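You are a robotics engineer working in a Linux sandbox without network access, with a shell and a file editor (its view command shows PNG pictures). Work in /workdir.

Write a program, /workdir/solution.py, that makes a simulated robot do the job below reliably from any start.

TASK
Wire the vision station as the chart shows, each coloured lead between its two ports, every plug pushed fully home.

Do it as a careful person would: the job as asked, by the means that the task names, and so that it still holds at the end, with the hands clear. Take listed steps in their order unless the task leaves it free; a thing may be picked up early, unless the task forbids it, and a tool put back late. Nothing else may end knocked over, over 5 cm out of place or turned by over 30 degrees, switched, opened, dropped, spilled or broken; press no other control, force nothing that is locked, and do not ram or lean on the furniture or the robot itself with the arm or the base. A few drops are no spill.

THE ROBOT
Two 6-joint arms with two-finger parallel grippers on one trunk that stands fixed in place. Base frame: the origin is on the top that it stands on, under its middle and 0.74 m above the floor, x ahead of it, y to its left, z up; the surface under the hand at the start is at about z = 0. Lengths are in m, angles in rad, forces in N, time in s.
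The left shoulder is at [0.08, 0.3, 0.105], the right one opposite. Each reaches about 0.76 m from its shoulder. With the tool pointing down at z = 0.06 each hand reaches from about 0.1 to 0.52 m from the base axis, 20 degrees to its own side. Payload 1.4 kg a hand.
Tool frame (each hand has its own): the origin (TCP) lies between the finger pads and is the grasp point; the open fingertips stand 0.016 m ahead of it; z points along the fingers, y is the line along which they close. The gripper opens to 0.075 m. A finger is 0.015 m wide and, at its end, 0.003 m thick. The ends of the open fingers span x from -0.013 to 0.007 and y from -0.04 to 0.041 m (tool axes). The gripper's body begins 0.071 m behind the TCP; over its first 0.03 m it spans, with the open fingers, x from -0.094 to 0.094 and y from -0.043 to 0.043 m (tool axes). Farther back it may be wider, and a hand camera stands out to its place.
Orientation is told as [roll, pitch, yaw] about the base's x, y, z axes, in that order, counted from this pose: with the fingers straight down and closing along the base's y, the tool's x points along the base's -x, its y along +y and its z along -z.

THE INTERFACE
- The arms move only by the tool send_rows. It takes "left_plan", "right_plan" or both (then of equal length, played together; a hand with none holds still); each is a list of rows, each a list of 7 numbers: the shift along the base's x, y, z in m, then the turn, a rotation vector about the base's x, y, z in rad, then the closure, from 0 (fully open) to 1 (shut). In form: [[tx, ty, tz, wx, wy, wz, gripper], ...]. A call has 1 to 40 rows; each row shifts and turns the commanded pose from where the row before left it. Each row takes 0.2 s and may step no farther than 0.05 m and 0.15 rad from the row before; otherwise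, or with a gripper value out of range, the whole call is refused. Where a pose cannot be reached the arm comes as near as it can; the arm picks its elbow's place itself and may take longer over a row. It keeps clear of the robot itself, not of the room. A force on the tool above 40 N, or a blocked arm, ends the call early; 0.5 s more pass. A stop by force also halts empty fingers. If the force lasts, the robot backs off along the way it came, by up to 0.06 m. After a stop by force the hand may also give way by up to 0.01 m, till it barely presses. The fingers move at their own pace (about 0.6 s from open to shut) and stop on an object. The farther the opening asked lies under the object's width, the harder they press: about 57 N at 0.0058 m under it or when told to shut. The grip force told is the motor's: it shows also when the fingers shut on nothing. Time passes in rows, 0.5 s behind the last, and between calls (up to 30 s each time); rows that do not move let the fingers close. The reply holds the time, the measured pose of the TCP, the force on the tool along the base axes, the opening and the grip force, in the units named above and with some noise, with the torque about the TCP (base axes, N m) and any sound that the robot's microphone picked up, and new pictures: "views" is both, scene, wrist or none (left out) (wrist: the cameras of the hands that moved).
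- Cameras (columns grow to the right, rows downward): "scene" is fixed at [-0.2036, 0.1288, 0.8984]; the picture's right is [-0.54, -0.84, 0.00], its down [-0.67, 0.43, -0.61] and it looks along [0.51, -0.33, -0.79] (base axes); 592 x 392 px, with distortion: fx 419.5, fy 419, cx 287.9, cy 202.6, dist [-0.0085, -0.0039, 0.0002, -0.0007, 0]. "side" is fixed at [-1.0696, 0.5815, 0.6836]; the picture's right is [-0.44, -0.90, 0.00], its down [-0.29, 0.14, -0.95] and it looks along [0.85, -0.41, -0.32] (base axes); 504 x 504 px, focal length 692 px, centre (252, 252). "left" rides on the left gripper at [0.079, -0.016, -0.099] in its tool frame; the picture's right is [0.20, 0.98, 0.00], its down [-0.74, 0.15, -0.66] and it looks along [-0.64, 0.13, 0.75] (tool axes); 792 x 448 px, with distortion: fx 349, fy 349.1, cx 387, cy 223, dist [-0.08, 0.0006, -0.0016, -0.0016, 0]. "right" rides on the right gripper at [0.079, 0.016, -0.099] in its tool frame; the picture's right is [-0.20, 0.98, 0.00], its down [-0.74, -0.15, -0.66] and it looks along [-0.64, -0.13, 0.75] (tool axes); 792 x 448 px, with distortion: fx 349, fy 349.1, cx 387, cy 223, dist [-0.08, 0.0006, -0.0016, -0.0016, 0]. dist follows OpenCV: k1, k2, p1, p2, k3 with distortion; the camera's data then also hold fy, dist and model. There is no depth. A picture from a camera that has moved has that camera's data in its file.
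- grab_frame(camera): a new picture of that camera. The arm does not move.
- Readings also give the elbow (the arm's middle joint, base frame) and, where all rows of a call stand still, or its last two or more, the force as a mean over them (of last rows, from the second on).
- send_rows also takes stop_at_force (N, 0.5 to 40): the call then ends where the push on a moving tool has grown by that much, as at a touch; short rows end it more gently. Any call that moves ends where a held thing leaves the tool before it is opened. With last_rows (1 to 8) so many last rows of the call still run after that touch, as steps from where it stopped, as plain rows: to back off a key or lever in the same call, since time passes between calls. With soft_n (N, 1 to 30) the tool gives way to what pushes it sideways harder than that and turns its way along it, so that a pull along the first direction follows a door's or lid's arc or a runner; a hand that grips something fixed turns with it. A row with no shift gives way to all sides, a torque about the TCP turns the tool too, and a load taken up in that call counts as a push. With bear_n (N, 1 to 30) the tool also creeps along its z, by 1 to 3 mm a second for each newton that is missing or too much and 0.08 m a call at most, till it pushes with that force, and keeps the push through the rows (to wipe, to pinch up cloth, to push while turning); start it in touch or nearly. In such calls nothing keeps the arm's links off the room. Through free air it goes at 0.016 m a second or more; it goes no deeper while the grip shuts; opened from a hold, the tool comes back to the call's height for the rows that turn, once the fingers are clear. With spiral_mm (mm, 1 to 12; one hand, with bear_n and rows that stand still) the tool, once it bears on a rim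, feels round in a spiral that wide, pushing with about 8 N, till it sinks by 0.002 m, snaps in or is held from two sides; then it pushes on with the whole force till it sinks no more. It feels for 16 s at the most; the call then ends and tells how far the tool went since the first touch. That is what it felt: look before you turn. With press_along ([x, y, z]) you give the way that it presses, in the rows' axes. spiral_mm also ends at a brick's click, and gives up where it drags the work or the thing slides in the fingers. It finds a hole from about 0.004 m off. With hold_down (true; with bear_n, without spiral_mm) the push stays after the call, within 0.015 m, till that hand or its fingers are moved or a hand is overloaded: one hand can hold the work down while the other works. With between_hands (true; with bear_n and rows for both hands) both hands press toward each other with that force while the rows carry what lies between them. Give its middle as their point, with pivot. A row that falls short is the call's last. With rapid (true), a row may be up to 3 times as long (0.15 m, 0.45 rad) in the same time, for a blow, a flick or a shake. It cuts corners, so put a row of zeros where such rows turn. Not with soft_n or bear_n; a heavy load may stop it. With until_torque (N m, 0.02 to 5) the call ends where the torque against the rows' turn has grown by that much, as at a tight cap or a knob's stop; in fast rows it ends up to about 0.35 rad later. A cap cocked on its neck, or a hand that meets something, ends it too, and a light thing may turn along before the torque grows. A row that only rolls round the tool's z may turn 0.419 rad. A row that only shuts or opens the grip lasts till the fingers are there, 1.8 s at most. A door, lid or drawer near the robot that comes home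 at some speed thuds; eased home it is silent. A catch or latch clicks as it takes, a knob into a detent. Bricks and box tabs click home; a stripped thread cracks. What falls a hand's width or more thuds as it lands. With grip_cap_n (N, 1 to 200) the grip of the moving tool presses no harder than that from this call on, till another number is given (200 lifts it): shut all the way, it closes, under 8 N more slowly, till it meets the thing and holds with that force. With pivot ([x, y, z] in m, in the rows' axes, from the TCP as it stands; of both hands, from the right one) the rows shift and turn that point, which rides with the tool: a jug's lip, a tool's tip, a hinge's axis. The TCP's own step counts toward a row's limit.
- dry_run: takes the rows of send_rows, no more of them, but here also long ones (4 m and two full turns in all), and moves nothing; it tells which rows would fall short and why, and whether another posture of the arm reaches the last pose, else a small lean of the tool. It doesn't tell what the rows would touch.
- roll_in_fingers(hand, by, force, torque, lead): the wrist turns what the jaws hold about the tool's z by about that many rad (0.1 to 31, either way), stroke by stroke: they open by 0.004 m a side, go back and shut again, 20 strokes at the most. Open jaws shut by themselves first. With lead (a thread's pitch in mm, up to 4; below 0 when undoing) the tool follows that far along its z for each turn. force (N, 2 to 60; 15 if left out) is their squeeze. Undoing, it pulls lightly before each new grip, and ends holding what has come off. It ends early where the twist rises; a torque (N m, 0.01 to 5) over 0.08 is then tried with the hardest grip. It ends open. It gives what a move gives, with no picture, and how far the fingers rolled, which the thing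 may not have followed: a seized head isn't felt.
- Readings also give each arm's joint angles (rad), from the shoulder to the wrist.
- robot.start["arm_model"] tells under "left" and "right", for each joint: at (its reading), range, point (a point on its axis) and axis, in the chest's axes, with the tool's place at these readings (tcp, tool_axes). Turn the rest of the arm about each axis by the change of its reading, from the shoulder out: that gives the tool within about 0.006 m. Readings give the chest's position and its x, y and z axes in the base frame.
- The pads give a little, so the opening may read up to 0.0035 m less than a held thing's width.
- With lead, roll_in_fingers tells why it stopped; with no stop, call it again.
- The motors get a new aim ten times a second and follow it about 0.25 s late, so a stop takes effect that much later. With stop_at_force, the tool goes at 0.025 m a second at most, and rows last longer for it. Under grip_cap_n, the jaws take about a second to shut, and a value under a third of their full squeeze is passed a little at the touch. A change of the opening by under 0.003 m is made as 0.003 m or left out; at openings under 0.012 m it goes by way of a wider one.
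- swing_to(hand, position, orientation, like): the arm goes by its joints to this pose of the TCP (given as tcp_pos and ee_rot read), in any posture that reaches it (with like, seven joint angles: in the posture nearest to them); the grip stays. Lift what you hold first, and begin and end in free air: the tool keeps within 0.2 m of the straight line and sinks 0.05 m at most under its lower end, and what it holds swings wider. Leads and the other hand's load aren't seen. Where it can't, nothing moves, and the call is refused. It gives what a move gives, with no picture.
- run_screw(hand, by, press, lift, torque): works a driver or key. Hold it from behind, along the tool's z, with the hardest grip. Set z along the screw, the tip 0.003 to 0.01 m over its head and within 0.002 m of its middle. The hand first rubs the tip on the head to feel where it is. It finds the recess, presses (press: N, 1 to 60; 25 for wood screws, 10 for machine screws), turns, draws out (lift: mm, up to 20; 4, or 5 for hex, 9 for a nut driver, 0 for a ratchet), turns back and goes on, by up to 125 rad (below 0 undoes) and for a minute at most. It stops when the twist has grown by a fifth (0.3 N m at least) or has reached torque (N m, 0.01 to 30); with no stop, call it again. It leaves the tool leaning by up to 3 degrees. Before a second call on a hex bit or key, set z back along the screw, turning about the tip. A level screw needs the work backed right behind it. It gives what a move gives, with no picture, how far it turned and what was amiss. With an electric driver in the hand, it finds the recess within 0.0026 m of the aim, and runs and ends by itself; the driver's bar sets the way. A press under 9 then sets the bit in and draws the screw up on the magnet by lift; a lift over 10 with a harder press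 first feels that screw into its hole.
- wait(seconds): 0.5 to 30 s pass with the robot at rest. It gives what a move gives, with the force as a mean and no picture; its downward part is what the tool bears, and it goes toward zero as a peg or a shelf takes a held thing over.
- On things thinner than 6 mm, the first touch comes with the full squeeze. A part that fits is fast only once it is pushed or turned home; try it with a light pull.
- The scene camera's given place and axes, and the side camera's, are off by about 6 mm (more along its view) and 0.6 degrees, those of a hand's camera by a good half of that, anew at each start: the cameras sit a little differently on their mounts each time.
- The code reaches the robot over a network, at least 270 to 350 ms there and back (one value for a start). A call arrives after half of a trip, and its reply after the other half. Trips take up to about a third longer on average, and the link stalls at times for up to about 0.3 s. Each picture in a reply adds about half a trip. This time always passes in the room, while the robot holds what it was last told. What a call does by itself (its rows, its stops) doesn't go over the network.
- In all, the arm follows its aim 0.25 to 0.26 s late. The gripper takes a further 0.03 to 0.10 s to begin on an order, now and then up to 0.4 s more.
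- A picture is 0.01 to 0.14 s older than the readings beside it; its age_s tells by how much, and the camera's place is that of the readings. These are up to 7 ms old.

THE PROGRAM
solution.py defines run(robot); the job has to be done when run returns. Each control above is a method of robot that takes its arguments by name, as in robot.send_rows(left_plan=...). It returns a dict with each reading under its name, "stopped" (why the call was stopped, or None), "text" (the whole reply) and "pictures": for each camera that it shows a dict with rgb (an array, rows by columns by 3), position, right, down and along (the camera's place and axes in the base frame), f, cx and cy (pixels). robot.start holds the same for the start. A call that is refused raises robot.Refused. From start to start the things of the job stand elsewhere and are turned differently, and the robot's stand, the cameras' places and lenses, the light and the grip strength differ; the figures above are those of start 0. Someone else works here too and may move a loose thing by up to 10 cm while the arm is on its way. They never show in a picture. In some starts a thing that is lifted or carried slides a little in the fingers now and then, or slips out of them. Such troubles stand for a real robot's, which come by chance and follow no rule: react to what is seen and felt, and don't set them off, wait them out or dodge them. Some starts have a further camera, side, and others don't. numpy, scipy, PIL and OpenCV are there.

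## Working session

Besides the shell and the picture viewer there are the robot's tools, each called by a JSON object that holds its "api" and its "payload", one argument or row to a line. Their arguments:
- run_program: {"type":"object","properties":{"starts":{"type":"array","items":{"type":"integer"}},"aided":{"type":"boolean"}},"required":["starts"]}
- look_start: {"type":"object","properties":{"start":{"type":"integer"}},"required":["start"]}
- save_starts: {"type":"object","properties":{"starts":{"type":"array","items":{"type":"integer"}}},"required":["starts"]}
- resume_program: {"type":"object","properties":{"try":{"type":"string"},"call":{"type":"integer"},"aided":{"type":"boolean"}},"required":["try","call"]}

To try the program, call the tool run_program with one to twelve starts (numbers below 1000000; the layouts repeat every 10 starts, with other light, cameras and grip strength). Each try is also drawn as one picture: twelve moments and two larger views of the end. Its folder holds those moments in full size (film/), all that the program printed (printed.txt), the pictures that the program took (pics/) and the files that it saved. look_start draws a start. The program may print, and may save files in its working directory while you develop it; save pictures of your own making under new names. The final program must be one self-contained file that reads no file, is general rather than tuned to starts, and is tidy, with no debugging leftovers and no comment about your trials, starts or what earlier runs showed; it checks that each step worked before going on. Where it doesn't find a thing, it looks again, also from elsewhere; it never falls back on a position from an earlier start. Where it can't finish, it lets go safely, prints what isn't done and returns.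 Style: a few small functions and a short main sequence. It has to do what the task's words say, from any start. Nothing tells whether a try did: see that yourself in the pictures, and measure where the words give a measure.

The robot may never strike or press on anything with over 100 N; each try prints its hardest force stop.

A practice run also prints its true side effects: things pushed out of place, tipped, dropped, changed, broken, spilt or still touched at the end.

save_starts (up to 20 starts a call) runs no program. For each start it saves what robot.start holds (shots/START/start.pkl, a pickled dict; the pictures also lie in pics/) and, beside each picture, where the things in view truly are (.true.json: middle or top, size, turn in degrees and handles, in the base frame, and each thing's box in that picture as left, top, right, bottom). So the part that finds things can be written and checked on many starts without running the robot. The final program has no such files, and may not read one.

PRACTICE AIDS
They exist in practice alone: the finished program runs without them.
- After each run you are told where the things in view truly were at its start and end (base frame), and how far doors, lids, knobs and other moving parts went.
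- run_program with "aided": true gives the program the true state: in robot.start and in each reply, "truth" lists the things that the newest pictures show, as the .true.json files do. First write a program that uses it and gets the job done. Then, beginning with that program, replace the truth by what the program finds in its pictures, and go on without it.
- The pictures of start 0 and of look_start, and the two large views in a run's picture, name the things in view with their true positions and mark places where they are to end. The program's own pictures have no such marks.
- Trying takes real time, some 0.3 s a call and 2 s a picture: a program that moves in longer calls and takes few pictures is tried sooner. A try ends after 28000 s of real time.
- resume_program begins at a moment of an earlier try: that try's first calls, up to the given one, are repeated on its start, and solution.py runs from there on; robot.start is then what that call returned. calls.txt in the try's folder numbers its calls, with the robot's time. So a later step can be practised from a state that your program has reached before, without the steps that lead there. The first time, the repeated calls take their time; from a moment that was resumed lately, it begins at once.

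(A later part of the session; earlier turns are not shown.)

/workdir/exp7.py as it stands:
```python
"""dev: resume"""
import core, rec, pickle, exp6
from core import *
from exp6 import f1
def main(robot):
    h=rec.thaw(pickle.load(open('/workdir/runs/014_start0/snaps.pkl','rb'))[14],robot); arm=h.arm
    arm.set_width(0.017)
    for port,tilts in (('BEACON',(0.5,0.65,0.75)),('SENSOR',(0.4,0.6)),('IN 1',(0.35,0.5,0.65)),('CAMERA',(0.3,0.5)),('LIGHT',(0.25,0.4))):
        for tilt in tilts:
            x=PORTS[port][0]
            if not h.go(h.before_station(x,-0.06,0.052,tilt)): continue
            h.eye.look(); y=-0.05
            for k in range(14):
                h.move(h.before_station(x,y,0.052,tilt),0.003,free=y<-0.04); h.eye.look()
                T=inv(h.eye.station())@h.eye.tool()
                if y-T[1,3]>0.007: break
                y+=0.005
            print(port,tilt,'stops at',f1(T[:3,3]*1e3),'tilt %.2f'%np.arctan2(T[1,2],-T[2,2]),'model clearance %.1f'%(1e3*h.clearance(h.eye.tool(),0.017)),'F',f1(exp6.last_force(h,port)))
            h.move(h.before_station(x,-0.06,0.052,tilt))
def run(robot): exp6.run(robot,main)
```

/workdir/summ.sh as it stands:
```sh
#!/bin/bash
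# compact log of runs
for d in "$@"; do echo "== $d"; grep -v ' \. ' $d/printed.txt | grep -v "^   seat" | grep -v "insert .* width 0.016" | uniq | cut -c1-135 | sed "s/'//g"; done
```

```bash
cd /workdir && wc -l core.py exp6.py exp7.py rec.py an.py summ.sh && ls runs | tail -20
```

```text
 1032 core.py
   48 exp6.py
   20 exp7.py
   30 rec.py
   29 an.py
    3 summ.sh
 1162 total
007_start2
007_start3
007_start5
007_start6
007_start7
007_start8
007_start9
008_start4
009_start4
010_start0
011_start0
012_start0
013_start0
014_start0
015_start0
016_start0
017_start1
017_start2
017_start3
017_start4
```

```bash
cd /workdir && sed -n 1,420p core.py
```

```text
"""Wires the vision station with the right arm, guided by its hand camera."""
import itertools

import cv2
import numpy as np

CHART = {"green": ("CAMERA", "LAN"), "blue": ("USB", "BEACON"),
         "red": ("LIGHT", "OUT 2"), "yellow": ("IN 1", "SENSOR")}

# Station frame: origin on the bench under the middle of the controller's front,
# x along the row, y into the fronts, z up.
PORT_Z = 0.042
PORTS = {"LIGHT": (-0.2358, "round"), "CAMERA": (-0.160, "lan"), "OUT 1": (-0.085, "round"),
         "OUT 2": (-0.051, "round"), "LAN": (-0.017, "lan"), "USB": (0.017, "usb"),
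         "IN 1": (0.051, "round"), "IN 2": (0.085, "round"), "BEACON": (0.160, "usb"),
         "SENSOR": (0.2358, "round")}
MOUTHS = {"round": (0.0066, 0.0066), "lan": (0.0132, 0.009), "usb": (0.0132, 0.0056)}
NOSES = {"round": 0.009, "lan": 0.012, "usb": 0.008}
LED = (0.0951, 0.0379)
PRINT_SPOTS = ([(x, 0.021) for x in np.linspace(-0.085, 0.085, 11)]
               + [(x, 0.038) for x in np.linspace(-0.075, 0.015, 6)]
               + [(x + d, 0.021) for x in (-0.2358, -0.16, 0.16, 0.2358) for d in (-0.013, 0, 0.013)])
TEXEL = 0.0004
HUES = {"red": (2, 18), "green": (130, 25), "blue": (225, 18), "yellow": (49, 12)}

JOINTS = [0, 1, 3, 4, 5, 6]
STIFFNESS = np.array([80, 80, 80, 10, 10, 10.0])
PLAY = np.array([0.0055, 0.012, 0.010, 0.011, 0.0105, 0.0075])
FLEX = np.array([0.08, 0.05, 0.05, 0.027, 0.027, 0.027])
FINGERTIPS = np.array([[0.007, -0.0392, 0.016], [0.007, 0.0408, 0.016]])
TIP_PIXELS = [(288, 187), (488, 153)]
TIP_SHAPES = [[(-2, 0), (2.5, 0), (8, 10), (12.4, 20), (-15.6, 20)],
              [(-2, 0), (2, 0), (20.3, 20), (-5, 20), (-5.2, 4)]]

# Boxes in the station frame (x from, to, y from, to, top): the units, their rail, the chart.
BOXES = [(-0.266, -0.206, 0, 0.07, 0.085), (-0.19, -0.13, 0, 0.07, 0.075),
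         (-0.18, -0.14, 0.012, 0.055, 0.125), (-0.11, 0.11, 0, 0.07, 0.1),
         (0.13, 0.19, 0, 0.07, 0.075), (0.136, 0.184, 0.01, 0.06, 0.175),
         (0.206, 0.266, 0, 0.07, 0.075), (0.21, 0.262, 0.02, 0.05, 0.12),
         (-0.285, 0.285, 0.015, 0.055, 0.008), (-0.24, 0.36, 0.11, 0.4, 0.39)]
# Posts in the base frame (x, y, radius, top): the camera mast and the feet of both arms.
POSTS = np.array([(0, 0, 0.048, 0.04), (0, 0, 0.03, 0.09), (-0.01, 0, 0.018, 0.2),
                  (0.06, -0.3, 0.05, 0.12), (0.06, 0.3, 0.09, 0.4)])
# Balls in the tool frame (x, y, z, radius): a finger, from its pad; the gripper, camera and wrist.
FINGER = np.vstack([np.linspace((-0.012, 0.003, 0.004, 0.003), (-0.058, 0.004, -0.058, 0.003), 14),
                    [(0.004, 0.002, 0.013, 0.003), (0.004, 0.008, -0.015, 0.004), (0, 0.014, -0.04, 0.006),
                     (0, 0.02, -0.062, 0.007), (-0.035, 0.018, -0.064, 0.008), (-0.091, 0.004, -0.074, 0.004)]])
GRIPPER = np.array([(x, y, -0.085, 0.012) for x in (-0.01, -0.045, -0.08) for y in (-0.036, 0.036)]
                   + [(0.08, 0.016, -0.101, 0.025), (0.03, 0.01, -0.12, 0.015),
                      (-0.044, 0, -0.13, 0.032), (-0.11, 0, -0.175, 0.045)])


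class Trouble(Exception):
    """A step did not work."""


# ---------------------------------------------------------------- geometry

def pose(shift=(0, 0, 0), turn=(0, 0, 0)):
    T = np.eye(4)
    T[:3, :3] = cv2.Rodrigues(np.array(turn, float))[0]
    T[:3, 3] = shift
    return T


def turn_of(R):
    w = np.array([R[2, 1] - R[1, 2], R[0, 2] - R[2, 0], R[1, 0] - R[0, 1]]) / 2
    return w if R.trace() > 2.9999 else cv2.Rodrigues(np.array(R))[0].ravel()


def step_between(A, B):
    """Shift and rotation vector, in base axes, that take pose A to pose B."""
    return np.r_[B[:3, 3] - A[:3, 3], turn_of(B[:3, :3] @ A[:3, :3].T)]


def stepped(A, step):
    T = pose(turn=step[3:]) @ A
    T[:3, 3] = A[:3, 3] + step[:3]
    return T


def raised(T, height):
    return pose((0, 0, height)) @ T


def apply(T, points):
    return np.asarray(points) @ T[:3, :3].T + T[:3, 3]


inv = np.linalg.inv
DOWN = np.diag([-1.0, 1, -1, 1])
MOUNT = pose((0.079, 0.0165, -0.0995), (-0.5161, -0.6316, 1.689))


def hand_pose(position, yaw, tilt):
    """Tool pose whose fingers lean by tilt from straight down toward yaw."""
    return pose(position, (0, 0, yaw)) @ pose(turn=(0, -tilt, 0)) @ DOWN


def robust_fit(residual, x0, prior, rounds=4, start=None):
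    """Gauss-Newton with a Cauchy loss and a Gaussian prior; returns estimate and covariance."""
    x, information = x0.copy() if start is None else start.copy(), inv(prior)
    for k in range(rounds):
        r = residual(x)
        J = np.array([residual(x + d) - r for d in 1e-5 * np.eye(len(x))]).T / 1e-5
        JW = J.T / (1 + (r / max(2.0, np.median(np.abs(r)) * 2)) ** 2)
        covariance = inv(JW @ J + information)
        x -= covariance @ (JW @ r + information @ (x - x0))
    return x, covariance


# ---------------------------------------------------------------- arm

class Arm:
    """The right arm: kinematics, and moves that make up for the joints' friction."""

    def __init__(self, robot):
        self.robot = robot
        model, chest = robot.start["arm_model"]["right"], robot.start["chest position"]
        self.q0, self.limits, self.points, axes = (
            np.array(model[key])[JOINTS] for key in ("at", "range", "point", "axis"))
        self.points += chest
        self.axes = axes / np.linalg.norm(axes, axis=1)[:, None]
        self.tool0 = pose(np.add(model["tcp"], chest),
                          cv2.Rodrigues(np.array(model["tool_axes"]).T)[0].ravel())
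        self.q, self.command, self.bias = self.q0, None, np.zeros(6)
        self.grip, self.heard = 0.0, ""
        self.read(robot.start)

    def chain(self, q):
        """Tool pose, and a point and the direction of each joint's axis."""
        T, points, axes = np.eye(4), [], []
        for point, axis, angle in zip(self.points, self.axes, q - self.q0):
            points.append(apply(T, point))
            axes.append(T[:3, :3] @ axis)
            link = pose(turn=axis * angle)
            link[:3, 3] = point - link[:3, :3] @ point
            T = T @ link
        return T @ self.tool0, np.array(points), np.array(axes)

    def fk(self, q):
        return self.chain(q)[0]

    def jacobian(self, q):
        T, points, axes = self.chain(q)
        return T, np.vstack([np.cross(axes, T[:3, 3] - points).T, axes.T])

    def ik(self, target, q, margin=0.08):
        """Joint angles nearest to the target pose, and by how much they miss it."""
        weight = np.array([1, 1, 1, 0.2, 0.2, 0.2])
        for _ in range(40):
            T, J = self.jacobian(q)
            miss, J = step_between(T, target) * weight, J * weight[:, None]
            if miss @ miss < 1e-12:
                break
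            d = np.linalg.solve(J.T @ J + 1e-5 * np.eye(6), J.T @ miss)
            q = np.clip(q + d * min(1, 0.4 / np.abs(d).max()),
                        self.limits[:, 0] + margin, self.limits[:, 1] - margin)
        return q, np.linalg.norm(miss)

    def read(self, reply):
        """Takes the readings; the links trail the motors by a share of the motors' lag."""
        roll, pitch, yaw = reply["right_ee_rot"]
        T = hand_pose(reply["right_tcp_pos"], yaw, -pitch) @ pose(turn=(-roll, 0, 0))
        motors = self.ik(T, np.array(reply["right_joint angles"])[JOINTS], -0.1)[0]
        self.command = motors if self.command is None else self.command
        self.q, self.width = motors - FLEX * (self.command - motors), reply["right_width"]
        self.heard += reply.get("heard", "")

    def rows(self, commands):
        rows = []
        for a, b in zip([self.command] + commands, commands):
            step = step_between(self.fk(a), self.fk(b))
            n = 1 + int(max(np.linalg.norm(step[:3]) / 0.04, np.linalg.norm(step[3:]) / 0.125))
            poses = [self.fk(q) for q in np.linspace(a, b, n + 1)]
            rows += [[*map(float, step_between(A, B)), self.grip] for A, B in zip(poses, poses[1:])]
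        return rows

    def leading(self, path):
        """Commands that lead the joints by their dead bands, and the way each joint last moves."""
        commands, last, moving = [], self.q, np.zeros(6)
        for q in path:
            way = np.sign(q - last) * (np.abs(q - last) > 0.0007)
            moving, last = np.where(way != 0, (way, q), (moving, last))
            commands.append(q + self.bias + PLAY * moving)
        return commands, moving

    def can_follow(self, path):
        """Whether the robot's own check lets the arm through these joint angles."""
        rows = self.rows(self.leading(path)[0][::-2][::-1])[:40]
        return "fall short" not in self.robot.dry_run(right_plan=rows)["text"]

    def send(self, commands):
        """Plays commanded joint angles, one a row."""
        rows = self.rows(commands)
        for k in range(0, len(rows), 40):
            reply = self.robot.send_rows(right_plan=rows[k:k + 40])
            if reply["stopped"] or "out of reach" in reply["text"]:
                self.command, self.bias = None, np.zeros(6)
                self.read(self.robot.wait(seconds=1.5))
                raise Trouble(reply["stopped"] or "a pose was out of reach")
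        self.command = commands[-1]
        self.read(reply)

    def follow(self, path, free=True):
        """Runs through joint angles; in free air it learns from the miss."""
        commands, moving = self.leading(path)
        self.send(commands + commands[-1:])
        if free:
            self.bias += 0.5 * np.clip(path[-1] - self.q, -0.02, 0.02) * (moving != 0)

    def lean(self, q, point, force):
        """Command that holds the joints at q while the tool bears on a point with this force."""
        T, J = self.jacobian(q)
        torque = J.T @ np.r_[force, np.cross(point - T[:3, 3], force)]
        return q + self.bias + (1 + FLEX) * torque / STIFFNESS

    def set_width(self, width, rows=0):
        self.grip = float(np.clip(1 - width / 0.075, 0, 1))
        if rows:
            self.send([self.command] * rows)


# ---------------------------------------------------------------- pictures

class View:
    """A hand camera picture with its lens and its pose in the base frame."""

    def __init__(self, picture, T):
        self.rgb, self.T = picture["rgb"].astype(np.float32), T
        self.grey = self.rgb.mean(2)
        self.K = np.array([[picture["f"], 0, picture["cx"]],
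                           [0, picture.get("fy", picture["f"]), picture["cy"]], [0, 0, 1.0]])
        self.dist = np.array(picture.get("dist", np.zeros(5)), float)

    def project(self, points, T=None):
        p = apply(inv(self.T if T is None else T), points)
        x, y = (p[..., k] / np.maximum(p[..., 2], 0.005) for k in (0, 1))
        k1, k2, p1, p2, k3 = self.dist
        r2 = np.minimum(x * x + y * y, 3.5)
        radial = 1 + r2 * (k1 + r2 * (k2 + r2 * k3))
        u = x * radial + 2 * p1 * x * y + p2 * (r2 + 2 * x * x)
        v = y * radial + 2 * p2 * x * y + p1 * (r2 + 2 * y * y)
        return np.stack([u, v], -1) * self.K.diagonal()[:2] + self.K[:2, 2]

    def on_level(self, pixels, z):
        """Where the pixels' rays meet the level z, and how deep that is in the view."""
        flat = cv2.undistortPointsIter(np.reshape(pixels, (-1, 1, 2)).astype(float), self.K,
                                       self.dist, None, None, (3, 20, 1e-6)).reshape(-1, 2)
        rays = np.c_[flat, np.ones(len(flat))] @ self.T[:3, :3].T
        depth = (z - self.T[2, 3]) / np.minimum(rays[:, 2], -1e-3)
        return self.T[:3, 3] + rays * depth[:, None], depth

    def holds(self, pixels, margin=3):
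        size = np.array(self.grey.shape[::-1])
        return ((pixels > margin) & (pixels < size - 1 - margin)).all(-1)


def sample(image, pixels):
    pixels = pixels.astype(np.float32)
    return cv2.remap(image, pixels[..., 0], pixels[..., 1], cv2.INTER_LINEAR,
                     borderMode=cv2.BORDER_REPLICATE)


def best_match(image, template):
    """Sub-pixel offset of the template from the image's middle, and its correlation."""
    score = cv2.matchTemplate(image, template, cv2.TM_CCOEFF_NORMED)
    _, best, _, (x, y) = cv2.minMaxLoc(score)
    if not (0 < x < score.shape[1] - 1 and 0 < y < score.shape[0] - 1):
        return np.zeros(2), 0.0
    fine = [(a - c) / (2 * (a - 2 * b + c) - 1e-9)
            for a, b, c in (score[y, x - 1:x + 2], score[y - 1:y + 2, x])]
    return np.add((x, y), fine) - (np.array(score.shape[::-1]) - 1) / 2, best


def spot_template(width, height, round_):
    """A dark port, or lamp, on a plain front."""
    nx, ny = int((width / 2 + 0.004) / TEXEL), int((height / 2 + 0.004) / TEXEL)
    y, x = np.abs(np.mgrid[-ny:ny + 1, -nx:nx + 1]) * TEXEL
    outside = np.hypot(x, y) - width / 2 if round_ else np.maximum(x - width / 2, y - height / 2)
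    return cv2.GaussianBlur(np.clip(outside / TEXEL + 0.5, 0, 1).astype(np.float32), (0, 0), 1.3)


def find_fingertip(view, pixel, shape):
    template = np.ones((8 * 27, 8 * 45), np.float32)
    corners = (np.array(shape) + (22, 6) + 0.5) * 8
    corners[corners[:, 1] > 200, 1] += 4
    cv2.fillPoly(template, [corners.round().astype(np.int32)], 0)
    template = cv2.GaussianBlur(cv2.resize(template, (45, 27), interpolation=cv2.INTER_AREA), (0, 0), 0.8)
    x, y = pixel
    offset, score = best_match(view.rgb[y - 36:y + 51, x - 52:x + 53].max(2), template)
    return pixel + offset, score


def dark_spots(view):
    """Pixels that are darker than a whole ring around them, darkest first."""
    level = np.log(cv2.GaussianBlur(view.grey, (0, 0), 1.2) + 10)
    depth = np.zeros_like(level)
    for radius in (7, 11):
        ring = np.zeros((2 * radius + 1,) * 2, np.uint8)
        cv2.circle(ring, (radius, radius), radius, 1)
        depth = np.maximum(depth, cv2.erode(level, ring) - level)
    depth = cv2.GaussianBlur(depth, (0, 0), 1.5)
    rows, columns = np.nonzero((depth == cv2.dilate(depth, np.ones((13, 13)))) & (depth > 0.08))
    return np.c_[columns, rows][np.argsort(-depth[rows, columns])[:45]].astype(float)


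def find_port_row(view):
    """Station pose that explains most dark spots as ports, with those ports and spots."""
    pixels = dark_spots(view)
    if len(pixels) < 6:
        return None
    places = view.on_level(pixels, PORT_Z)[0] @ [1, 1j, 0]
    camera = view.T[:3, 3] @ [1, 1j, 0]
    xs = np.array([x for x, _ in PORTS.values()])
    best, found = 4.5, None
    for a, b in itertools.permutations(places, 2):
        for xa, xb in itertools.combinations(xs, 2):
            along = (b - a) / (xb - xa)
            if abs(abs(along) - 1) > 0.2 or ((camera - a) / along).imag > 0:
                continue
            gaps = np.abs((a + (xs - xa) * along)[:, None] - places)
            slack = 0.003 + 0.35 * np.abs((xs - xa) * (xs - xb))
            fits = gaps.min(1) < slack
            score = np.sum(fits * (1 - gaps.min(1) / 0.02))
            if score > best:
                middle = a - xa * along
                best, found = score, ((middle.real, middle.imag, np.angle(along)),
                                      xs[fits], pixels[gaps.argmin(1)[fits]])
    return found


class Tracker:
    """Kalman filter for the station's pose and for the errors of arm and camera.

    State: station x, y, yaw; camera mount (6); fixed joint errors (6); joint errors
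    that change with the posture (6); scale error of the learnt print.
    """

    SPREAD = np.r_[0.05, 0.05, 0.2, [0.003] * 3, [0.006] * 3, 0.01, 0.025, 0.025, [0.04] * 3,
                   [0.004] * 3, [0.008] * 3, 0.01]

    def __init__(self, arm):
        self.arm, self.q = arm, arm.q
        self.x, self.P = np.zeros(22), np.diag(self.SPREAD ** 2)
        self.marks, self.seen = [], 0

    def station(self, x=None):
        x = self.x if x is None else x
        return pose((x[0], x[1], 0), (0, 0, x[2]))

    def joint_error(self, q):
        return self.x[9:15] + self.x[15:21] * self.memory(q)

    def memory(self, q):
        return np.exp(-np.linalg.norm(q - self.q) / 0.5 - 0.005)

    def tool(self):
        return self.arm.fk(self.arm.q + self.joint_error(self.arm.q))

    def mount(self, x):
        return MOUNT @ pose(x[3:6], x[6:9])

    def camera(self, x):
        return self.arm.fk(self.q + x[9:15] + x[15:21]) @ self.mount(x)

    def on_front(self, spots, x):
        """Base frame points of (along, above the ports, is learnt print) on the fronts."""
        along, up, learnt = np.moveaxis(np.asarray(spots, float), -1, 0)
        return apply(self.station(x),
                     np.stack([along, 0 * up, PORT_Z + up * (1 + learnt * x[21])], -1))

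    def front_pixels(self, view, spot, nx, ny):
        rows, columns = np.mgrid[-ny:ny + 1, -nx:nx + 1] * TEXEL
        return view.project(self.on_front(spot + np.stack([columns, rows, 0 * rows], -1), self.x))

    def look(self):
        """Takes a picture and corrects the state by the marks that it shows."""
        reply = self.arm.robot.grab_frame(camera="right")
        self.arm.heard += reply.get("heard", "")
        keep = np.ones(22)
        keep[15:21] = self.memory(self.arm.q)
        self.q, self.x = self.arm.q, self.x * keep
        fresh = (1 - keep ** 2 + 0.15 * (keep < 1)) * self.SPREAD ** 2
        self.P = self.P * np.outer(keep, keep) + np.diag(fresh)
        view = View(reply["pictures"]["right"], self.camera(self.x))
        self.match(view)
        return view

    def match(self, view):
        x0, self.seen = self.x, 0
        for reach in (0.011, 0.003):
            spots, pixels = self.find_marks(view, reach)
            if len(spots) < 3:
                self.x = x0
                break
            self.x, P = robust_fit(self.mark_residual(view, spots, pixels, 0.35), x0, self.P,
                                   start=self.x)
            view.T = self.camera(self.x)
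        else:
            misses = np.linalg.norm(view.project(self.on_front(spots, self.x)) - pixels, axis=1)
            self.P, self.seen = P, int(np.sum(misses < 1))
        view.T = self.camera(self.x)

    def mark_residual(self, view, spots, pixels, noise):
        return lambda x: (view.project(self.on_front(spots, x), self.camera(x)) - pixels).ravel() / noise

    def find_marks(self, view, reach):
        spots, pixels, n = [], [], int(reach / TEXEL)
        for spot, template in self.marks:
            ny, nx = np.array(template.shape) // 2
            grid = self.front_pixels(view, spot, nx + n, ny + n)
            fineness = np.ptp(grid[:, nx + n], axis=0).max() / len(grid)
            if fineness < 0.2 or not view.holds(grid[n:-n, n:-n]).all():
                continue
            if fineness < 0.6:
                template = cv2.GaussianBlur(template, (0, 0), 0.45 / fineness)
            offset, score = best_match(sample(view.grey, grid), template)
            if score > 0.85:
                spots.append(spot)
```

```bash
cd /workdir && sed -n 420,760p core.py
```

```text
                spots.append(spot)
                pixels.append(view.project(self.on_front(spot + np.r_[offset * TEXEL, 0], self.x)))
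        return np.array(spots), np.array(pixels)

    def find_fingers(self, view):
        """Places the camera on the hand by the tips of the open fingers."""
        pixels, scores = zip(*map(find_fingertip, [view] * 2, TIP_PIXELS, TIP_SHAPES))
        if min(scores) < 0.9:
            return False
        self.x, self.P = robust_fit(
            lambda x: (view.project(FINGERTIPS, self.mount(x)) - pixels).ravel() / 0.6, self.x, self.P)
        view.T = self.camera(self.x)
        return True

    def find_station(self, view):
        found = find_port_row(view)
        if found is None:
            return False
        before = self.x.copy(), self.P
        self.x[:3], xs, pixels = found
        spots = np.c_[xs, np.zeros((len(xs), 2))]
        self.x, self.P = robust_fit(self.mark_residual(view, spots, pixels, 2.0), self.x, self.P)
        self.marks = [(np.array([x, 0, 0]), spot_template(*MOUTHS[kind], kind == "round"))
                      for x, kind in PORTS.values()]
        self.marks.append((np.r_[LED, 0], spot_template(0.005, 0.005, True)))
        view.T = self.camera(self.x)
        self.match(view)
        if self.seen < 6:
            (self.x, self.P), self.marks = before, []
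        return self.seen >= 6

    def learn_print(self, view, spots):
        """Keeps patches of the labels as marks, for when plugs hide the ports."""
        for spot in spots:
            grid = self.front_pixels(view, np.r_[spot, 1], 20, 15)
            if view.holds(grid).all() and (grid[..., 1] < 175 - 0.17 * (grid[..., 0] - 288)).all():
                self.marks.append((np.r_[spot, 1], sample(view.grey, grid)))


# ---------------------------------------------------------------- plugs
# Plug frame: origin in the middle of the body's front face, x along the nose, z up.

def plug_corners():
    """The chamfered body's 24 corners, then two rings of 16 for the boot."""
    half, ring = np.array([0.0299, 0.0173, 0.016]) / 2, np.arange(16) * np.pi / 8
    body = [np.multiply(signs, half - 0.003 * (1 - axis)) - (half[0], 0, 0)
            for signs in itertools.product((-1, 1), repeat=3) for axis in np.eye(3)]
    return np.vstack([body] + [np.c_[np.full(16, x), r * np.cos(ring), r * np.sin(ring)]
                               for x, r in ((-0.0299, 0.0054), (-0.042, 0.0034))])


PLUG = plug_corners()
MIDDLE = np.array([-0.015, 0, 0])


def colour_map(view, colour):
    hue, saturation, _ = cv2.split(cv2.cvtColor(cv2.GaussianBlur(view.rgb, (0, 0), 0.6), cv2.COLOR_RGB2HSV))
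    middle, spread = HUES[colour]
    return (np.clip((spread - np.abs((hue - middle + 180) % 360 - 180)) / 4 + 0.5, 0, 1)
            * np.clip((saturation - 0.25) / 0.2, 0, 1))


def plug_outline(view, T):
    """Points of the plug on its outline in the picture, and the outward normals there."""
    pixels = view.project(apply(T, PLUG)).astype(np.float32)
    hulls = [cv2.convexHull(pixels[a:b], returnPoints=False).ravel() + a for a, b in ((0, 24), (24, 56))]
    points, normals = [], []
    for hull, other in zip(hulls, hulls[::-1]):
        for i, j in zip(hull, np.roll(hull, -1)):
            edge = pixels[j] - pixels[i]
            length = np.linalg.norm(edge)
            n = min(int(length / 1.5 + 0.5), 40) * (min(i, j) < 40)
            for t in (np.arange(n) + 0.5) / max(n, 1):
                if cv2.pointPolygonTest(pixels[other], tuple(map(float, pixels[i] + t * edge)), True) < -1.5:
                    points.append(PLUG[i] + t * (PLUG[j] - PLUG[i]))
                    normals.append((edge[1] / length, -edge[0] / length))
    return np.reshape(points, (-1, 3)), np.reshape(normals, (-1, 2))


def find_edges(view, colours, pixels, normals, reach):
    """Where the colour ends along each normal, to a fraction of a pixel."""
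    along = np.arange(-reach - 3, reach + 3.1, 0.5)
    sums = sample(colours, pixels[:, None] + along[:, None] * normals[:, None]).cumsum(1)
    drop, along = (2 * sums[:, 6:-6] - sums[:, :-12] - sums[:, 12:]) / 6, along[6:-6] + 0.25
    best = (drop - 0.02 * np.abs(along)).argmax(1)
    edges = pixels + along[best, None] * normals
    across = np.arange(-2.5, 2.6, 0.5)
    for _ in range(3):
        rgb = sample(view.rgb, edges[:, None] + across[:, None] * normals[:, None])
        rgb -= 0.8 * rgb.mean(2, keepdims=True)
        rgb -= rgb[:, -2:].mean(1, keepdims=True)
        inner = rgb[:, :2].mean(1, keepdims=True)
        share = np.clip((rgb * inner).sum(2) / ((inner ** 2).sum(2) + 1), 0, 1)
        edges += (share.sum(1, keepdims=True) - len(across) / 2) / 2 * normals
    return edges, (drop[np.arange(len(best)), best] > 0.5) & view.holds(edges)


def fit_plug(view, colours, guess, spread, reaches=(8, 5, 3, 2), start=None, held=False):
    """Plug pose that fits its outline, and the share of the outline that agrees."""
    def placed(x):
        return guess @ pose(MIDDLE + x[:3], x[3:]) @ pose(-MIDDLE)

    def misses(x):
        return ((view.project(apply(placed(x), points[found])) - edges[found]) * normals[found]).sum(1)

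    x = np.zeros(6) if start is None else np.array(start, float)
    for reach in reaches:
        points, normals = plug_outline(view, placed(x))
        if held:
            clear = (np.abs(points[:, 1]) < 0.006) | (points[:, 0] < -0.0265)
            points, normals = points[clear], normals[clear]
        if len(points) < 12:
            return guess, 0.0
        edges, found = find_edges(view, colours, view.project(apply(placed(x), points)), normals, reach)
        if found.sum() < 10:
            return guess, 0.0
        x, _ = robust_fit(lambda x: misses(x) / 0.4, np.zeros(6), np.diag(np.square(spread)), 2, x)
    return placed(x), np.sum(np.abs(misses(x)) < 0.8) / len(points)


def silhouette(view, T, corner=(0, 0), shape=None):
    mask = np.zeros(view.grey.shape if shape is None else shape, np.uint8)
    pixels = ((view.project(apply(T, PLUG)) - corner) * 16).astype(np.int32)
    for part in (pixels[:24], pixels[24:]):
        cv2.fillConvexPoly(mask, cv2.convexHull(part), 1, shift=4)
    return mask


def overlap(view, colours, T, middle, size):
    """How well the plug at this pose covers the colour in a window of the picture."""
    corner = np.maximum(np.subtract(middle, size), 0).astype(int)
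    window = colours[corner[1]:corner[1] + 2 * size, corner[0]:corner[0] + 2 * size]
    mask = silhouette(view, T, corner, window.shape)
    return (mask * window).sum() / (np.maximum(mask, window).sum() + 1)


LYING = (0.01, 0.01, 0.002, 0.1, 0.08, 0.3)


def lying_plugs(view, colours):
    """Poses of the plugs that the colour map shows on the bench."""
    thickness = cv2.distanceTransform((colours > 0.5).astype(np.uint8), cv2.DIST_L2, 5)
    thickness = cv2.GaussianBlur(thickness, (0, 0), 2)
    rows, columns = np.nonzero((thickness == cv2.dilate(thickness, np.ones((15, 15)))) & (thickness > 2.5))
    plugs = []
    for pixel in zip(columns, rows):
        (place,), (depth,) = view.on_level(pixel, 0.008)
        scale = view.K[0, 0] / depth
        if not 0.004 < thickness[pixel[::-1]] / scale < 0.016:
            continue
        guesses = [pose(place, (0, 0, yaw)) @ pose(-MIDDLE) for yaw in np.arange(24) * np.pi / 12]
        guesses.sort(key=lambda T: -overlap(view, colours, T, pixel, int(0.035 * scale)))
        guesses = [guesses[0], next(T for T in guesses if T[:3, 0] @ guesses[0][:3, 0] < -0.5)]
        T, quality = max((fit_plug(view, colours, T, LYING) for T in guesses), key=lambda fit: fit[1])
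        if quality > 0.55 and all(np.linalg.norm(T[:3, 3] - other[:3, 3]) > 0.02 for other in plugs):
            plugs.append(T)
    return plugs


def levelled(plug):
    """The plug's pose without the roll and pitch that the fit gave it."""
    x, y, z = apply(plug, MIDDLE)
    return pose((x, y, np.clip(z, 0.006, 0.016)), (0, 0, np.arctan2(plug[1, 0], plug[0, 0]))) @ pose(-MIDDLE)


def cable_points(view, colours):
    """Points along the middle of the cable that the colour map shows on the bench."""
    thickness = cv2.distanceTransform((colours > 0.5).astype(np.uint8), cv2.DIST_L2, 5)
    rows, columns = np.nonzero((thickness >= 1.9) & (thickness > cv2.dilate(thickness, np.ones((3, 3))) - 0.5))
    if not len(rows):
        return np.zeros((0, 3))
    points, depth = view.on_level(np.c_[columns, rows], 0.003)
    return points[thickness[rows, columns] * depth / view.K[0, 0] < 0.005]


# ---------------------------------------------------------------- the hand

class Hand:
    """Moves the true tool, as the tracker knows it, clear of the room."""

    def __init__(self, robot):
        self.arm = Arm(robot)
        self.eye = Tracker(self.arm)
        self.seated, self.tried, self.held = set(), [], None

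    def before_station(self, x, y, z, tilt, yaw=0.0):
        return self.eye.station() @ hand_pose((x, y, z), np.pi / 2 + yaw, tilt)

    def socket(self, port, gap=0.0):
        """Pose of a plug that stands this far out of the port."""
        return self.eye.station() @ pose((PORTS[port][0], -gap, PORT_Z), (0, 0, np.pi / 2))

    def boxes(self):
        return BOXES + [(PORTS[port][0] - 0.009, PORTS[port][0] + 0.009, -0.05, 0, 0.05)
                        for port in self.seated]

    def clearance(self, T, width, held=None):
        """Least distance from the room of the hand at pose T, and of the plug that it holds."""
        finger = FINGER + (0, width / 2, 0, 0)
        balls = np.vstack([GRIPPER, finger, finger * (1, -1, 1, 1)])
        if held is not None:
            balls = np.vstack([balls, np.c_[apply(held, [(0.006, 0, 0), (-0.01, 0, 0)]), (0.006, 0.01)]])
        points = apply(T, balls[:, :3])[:, None]
        x, y, z = np.moveaxis(apply(inv(self.eye.station()), points), -1, 0)
        x0, x1, y0, y1, top = np.transpose(self.boxes())
        beside = np.hypot(x - np.clip(x, x0, x1), y - np.clip(y, y0, y1))
        around = np.maximum(np.linalg.norm(points[..., :2] - POSTS[:, :2], axis=2) - POSTS[:, 2], 0)
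        gaps = np.hypot(np.hstack([beside, around]), np.maximum(z - np.r_[top, POSTS[:, 3]], 0))
        return (gaps - balls[:, 3:]).min()

    def posture(self, T):
        """True joint angles for the pose; None where it is out of reach."""
        q, miss = self.arm.ik(T, self.arm.q0)
        return q if miss < 0.001 else None

    def room_at(self, T, width):
        room = self.clearance(T, width)
        return room if room < 0 or self.posture(T) is not None else -1

    def as_read(self, q):
        return q - self.eye.joint_error(q - self.eye.x[9:15])

    def line(self, start, end, pace):
        """Joint angles from start to end that keep the TCP on a straight line."""
        a, b = self.arm.fk(start)[:3, 3], self.arm.fk(end)[:3, 3]
        n = 1 + int(max(np.linalg.norm(b - a), np.abs(end - start).max() / 5) / pace)
        path = []
        for t in np.arange(1, n + 1) / n:
            T = self.arm.fk(start + t * (end - start))
            T[:3, 3] = a + t * (b - a)
            path.append(self.arm.ik(T, start + t * (end - start))[0])
        return path

    def move(self, target, pace=0.01, free=True):
        """Goes straight to a pose that is near, or known to have a clear way."""
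        q = self.arm.q + self.eye.joint_error(self.arm.q)
        path = self.line(q, self.arm.ik(target, q)[0], pace)
        self.arm.follow([self.as_read(q) for q in path], free)

    def settle(self, target, tolerance, weights=(1, 1, 1)):
        for _ in range(4):
            self.move(target, 0.005)
            if np.linalg.norm((self.eye.tool() - target)[:3, 3] * weights) < tolerance:
                break

    def detours(self, goal):
        """Ways to the goal: straight, or drawn back from the station and lifted."""
        yield [goal]
        station = self.eye.station()
        for lift, back in ((0.08, 0.2), (0.08, -0.06), (0.08, -0.09), (0.13, 0.2), (0.13, -0.08), (0.17, -0.1)):
            ends = [inv(station) @ T for T in (self.eye.tool(), goal)]
            for T in ends:
                T[1:3, 3] = min(T[1, 3], back), max(T[2, 3], lift)
            first, second = (station @ T for T in ends)
            middle = self.before_station(np.clip(np.mean(ends, 0)[0, 3], -0.15, 0.2), -0.08, lift, 0.4)
            yield from ([first, goal], [second, goal], [first, second, goal], [first, middle, goal], [middle, goal])

    def routes(self, goal):
        """Joint angles of the ways to the goal that are clear of the room."""
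        width = max(self.arm.width, 0.075 * (1 - self.arm.grip))
        needed = min(0.006, *(self.clearance(T, width, self.held) - 0.002 for T in (self.eye.tool(), goal)))
        for way in self.detours(goal) if self.room_at(goal, width) > 0 else ():
            postures = [self.arm.q + self.eye.joint_error(self.arm.q), *map(self.posture, way)]
            if any(q is None for q in postures):
                continue
            path = [q for ends in zip(postures, postures[1:]) for q in self.line(*ends, 0.025)]
            if all(self.clearance(self.arm.fk(q), width, self.held) > needed for q in path):
                yield [self.as_read(q) for q in path]

    def go(self, goal, onward=None):
        """Goes to the pose by a clear way; False where there is none, or none onward from there."""
        beyond = [] if onward is None else [self.as_read(self.arm.ik(onward, self.arm.q0)[0])]
        for path in itertools.islice(self.routes(goal), 3):
            if self.arm.can_follow(path + beyond):
                self.arm.follow(path)
                return True
        return False

    def bench_colours(self, view, colour):
        """Colour map of the picture without the station and the room around the bench."""
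        rows, columns = np.mgrid[:view.grey.shape[0]:4, :view.grey.shape[1]:4]
        ends = view.on_level(np.c_[columns.ravel(), rows.ravel()], 0.0)[0]
        shown = (np.linalg.norm(ends[:, :2] - POSTS[3, :2], axis=1) < 0.8) & (ends[:, 0] > -0.15) & (ends[:, 1] > -0.7)
        origin, ends = (apply(inv(self.eye.station()), p) for p in (view.T[:3, 3], ends))
        for x0, x1, y0, y1, top in self.boxes():
            bottom = 0.032 if y0 < 0 else -0.01
            near, far = np.sort((np.array([[[x0, y0, bottom]], [[x1, y1, top]]]) - origin) / (ends - origin), axis=0)
            shown &= near.max(1) > np.minimum(far.min(1), 1)
        shown = cv2.erode(shown.reshape(rows.shape).astype(np.uint8), np.ones((2, 2)))
        return colour_map(view, colour) * cv2.resize(shown, view.grey.shape[::-1], interpolation=cv2.INTER_NEAREST)


# ---------------------------------------------------------------- finding

def survey(hand):
    """Finds the station, and learns its print and the arm's errors from several sides."""
    eye = hand.eye
    fingers = False
    for place, yaw, tilt in (((0.28, -0.32, 0.14), 0.0, 0.1), ((0.26, -0.22, 0.22), 0.8, 0.65),
                             ((0.22, -0.18, 0.22), 0.8, 0.65), ((0.30, -0.25, 0.22), 0.8, 0.65)):
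        hand.move(hand_pose(place, yaw, tilt), 0.025)
        view = eye.look()
        fingers = fingers or eye.find_fingers(view)
        if fingers and (eye.marks or tilt > 0.5 and eye.find_station(view)):
            break
    else:
        raise Trouble("the station was not found")
    for x, y, z, tilt, yaw in ((0.12, -0.14, 0.15, 0.35, -0.4), (-0.08, -0.1, 0.15, 0.3, 0.4)):
        hand.move(hand.before_station(x, y, z, tilt, yaw), 0.025)
        eye.look()
    for x in (-0.17, 0.0, 0.17):
        hand.move(hand.before_station(x, -0.07, 0.15, 0.85), 0.025)
        eye.learn_print(eye.look(), [s for s in PRINT_SPOTS if abs(s[0] - x * 1.15) < 0.098])


# Where the hand stands to search the bench (x, y, z, tilt, yaw), by the x that it then looks at.
LOOKOUTS = [(-0.42, (-0.3, -0.04, 0.13, 0.3, 0.3)), (-0.26, (-0.18, -0.09, 0.14, 0.1, 0.4)),
            (-0.09, (-0.08, -0.13, 0.13, -0.1, 0.0)), (0.1, (0.1, -0.14, 0.13, -0.1, 0.0)),
            (0.3, (0.24, -0.13, 0.12, 0.2, -0.5)), (0.44, (0.33, -0.08, 0.14, 0.35, -0.3)),
            (-0.6, (-0.08, -0.13, 0.13, 0.0, 1.3)), (0.6, (0.1, -0.2, 0.13, 0.0, -1.3))]


def search(hand, colour, ports):
    """Looks over the bench until a plug for each port is seen; returns plugs and cable points."""
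    hand.arm.set_width(0.034)
    expected = 1.3 * np.mean([PORTS[port][0] for port in ports])
    plugs, cable = [], np.zeros((0, 3))
    for _, lookout in sorted(LOOKOUTS, key=lambda entry: abs(entry[0] - expected)):
        if hand.go(hand.before_station(*lookout)):
            view = hand.eye.look()
            colours = hand.bench_colours(view, colour)
            cable = np.vstack([cable, cable_points(view, colours)])
            plugs += [levelled(T) for T in lying_plugs(view, colours)
                      if all(np.linalg.norm(T[:3, 3] - other[:3, 3]) > 0.035 for other in plugs)]
            if len(plugs) >= len(ports):
                break
    return plugs, cable


# ---------------------------------------------------------------- handling
```

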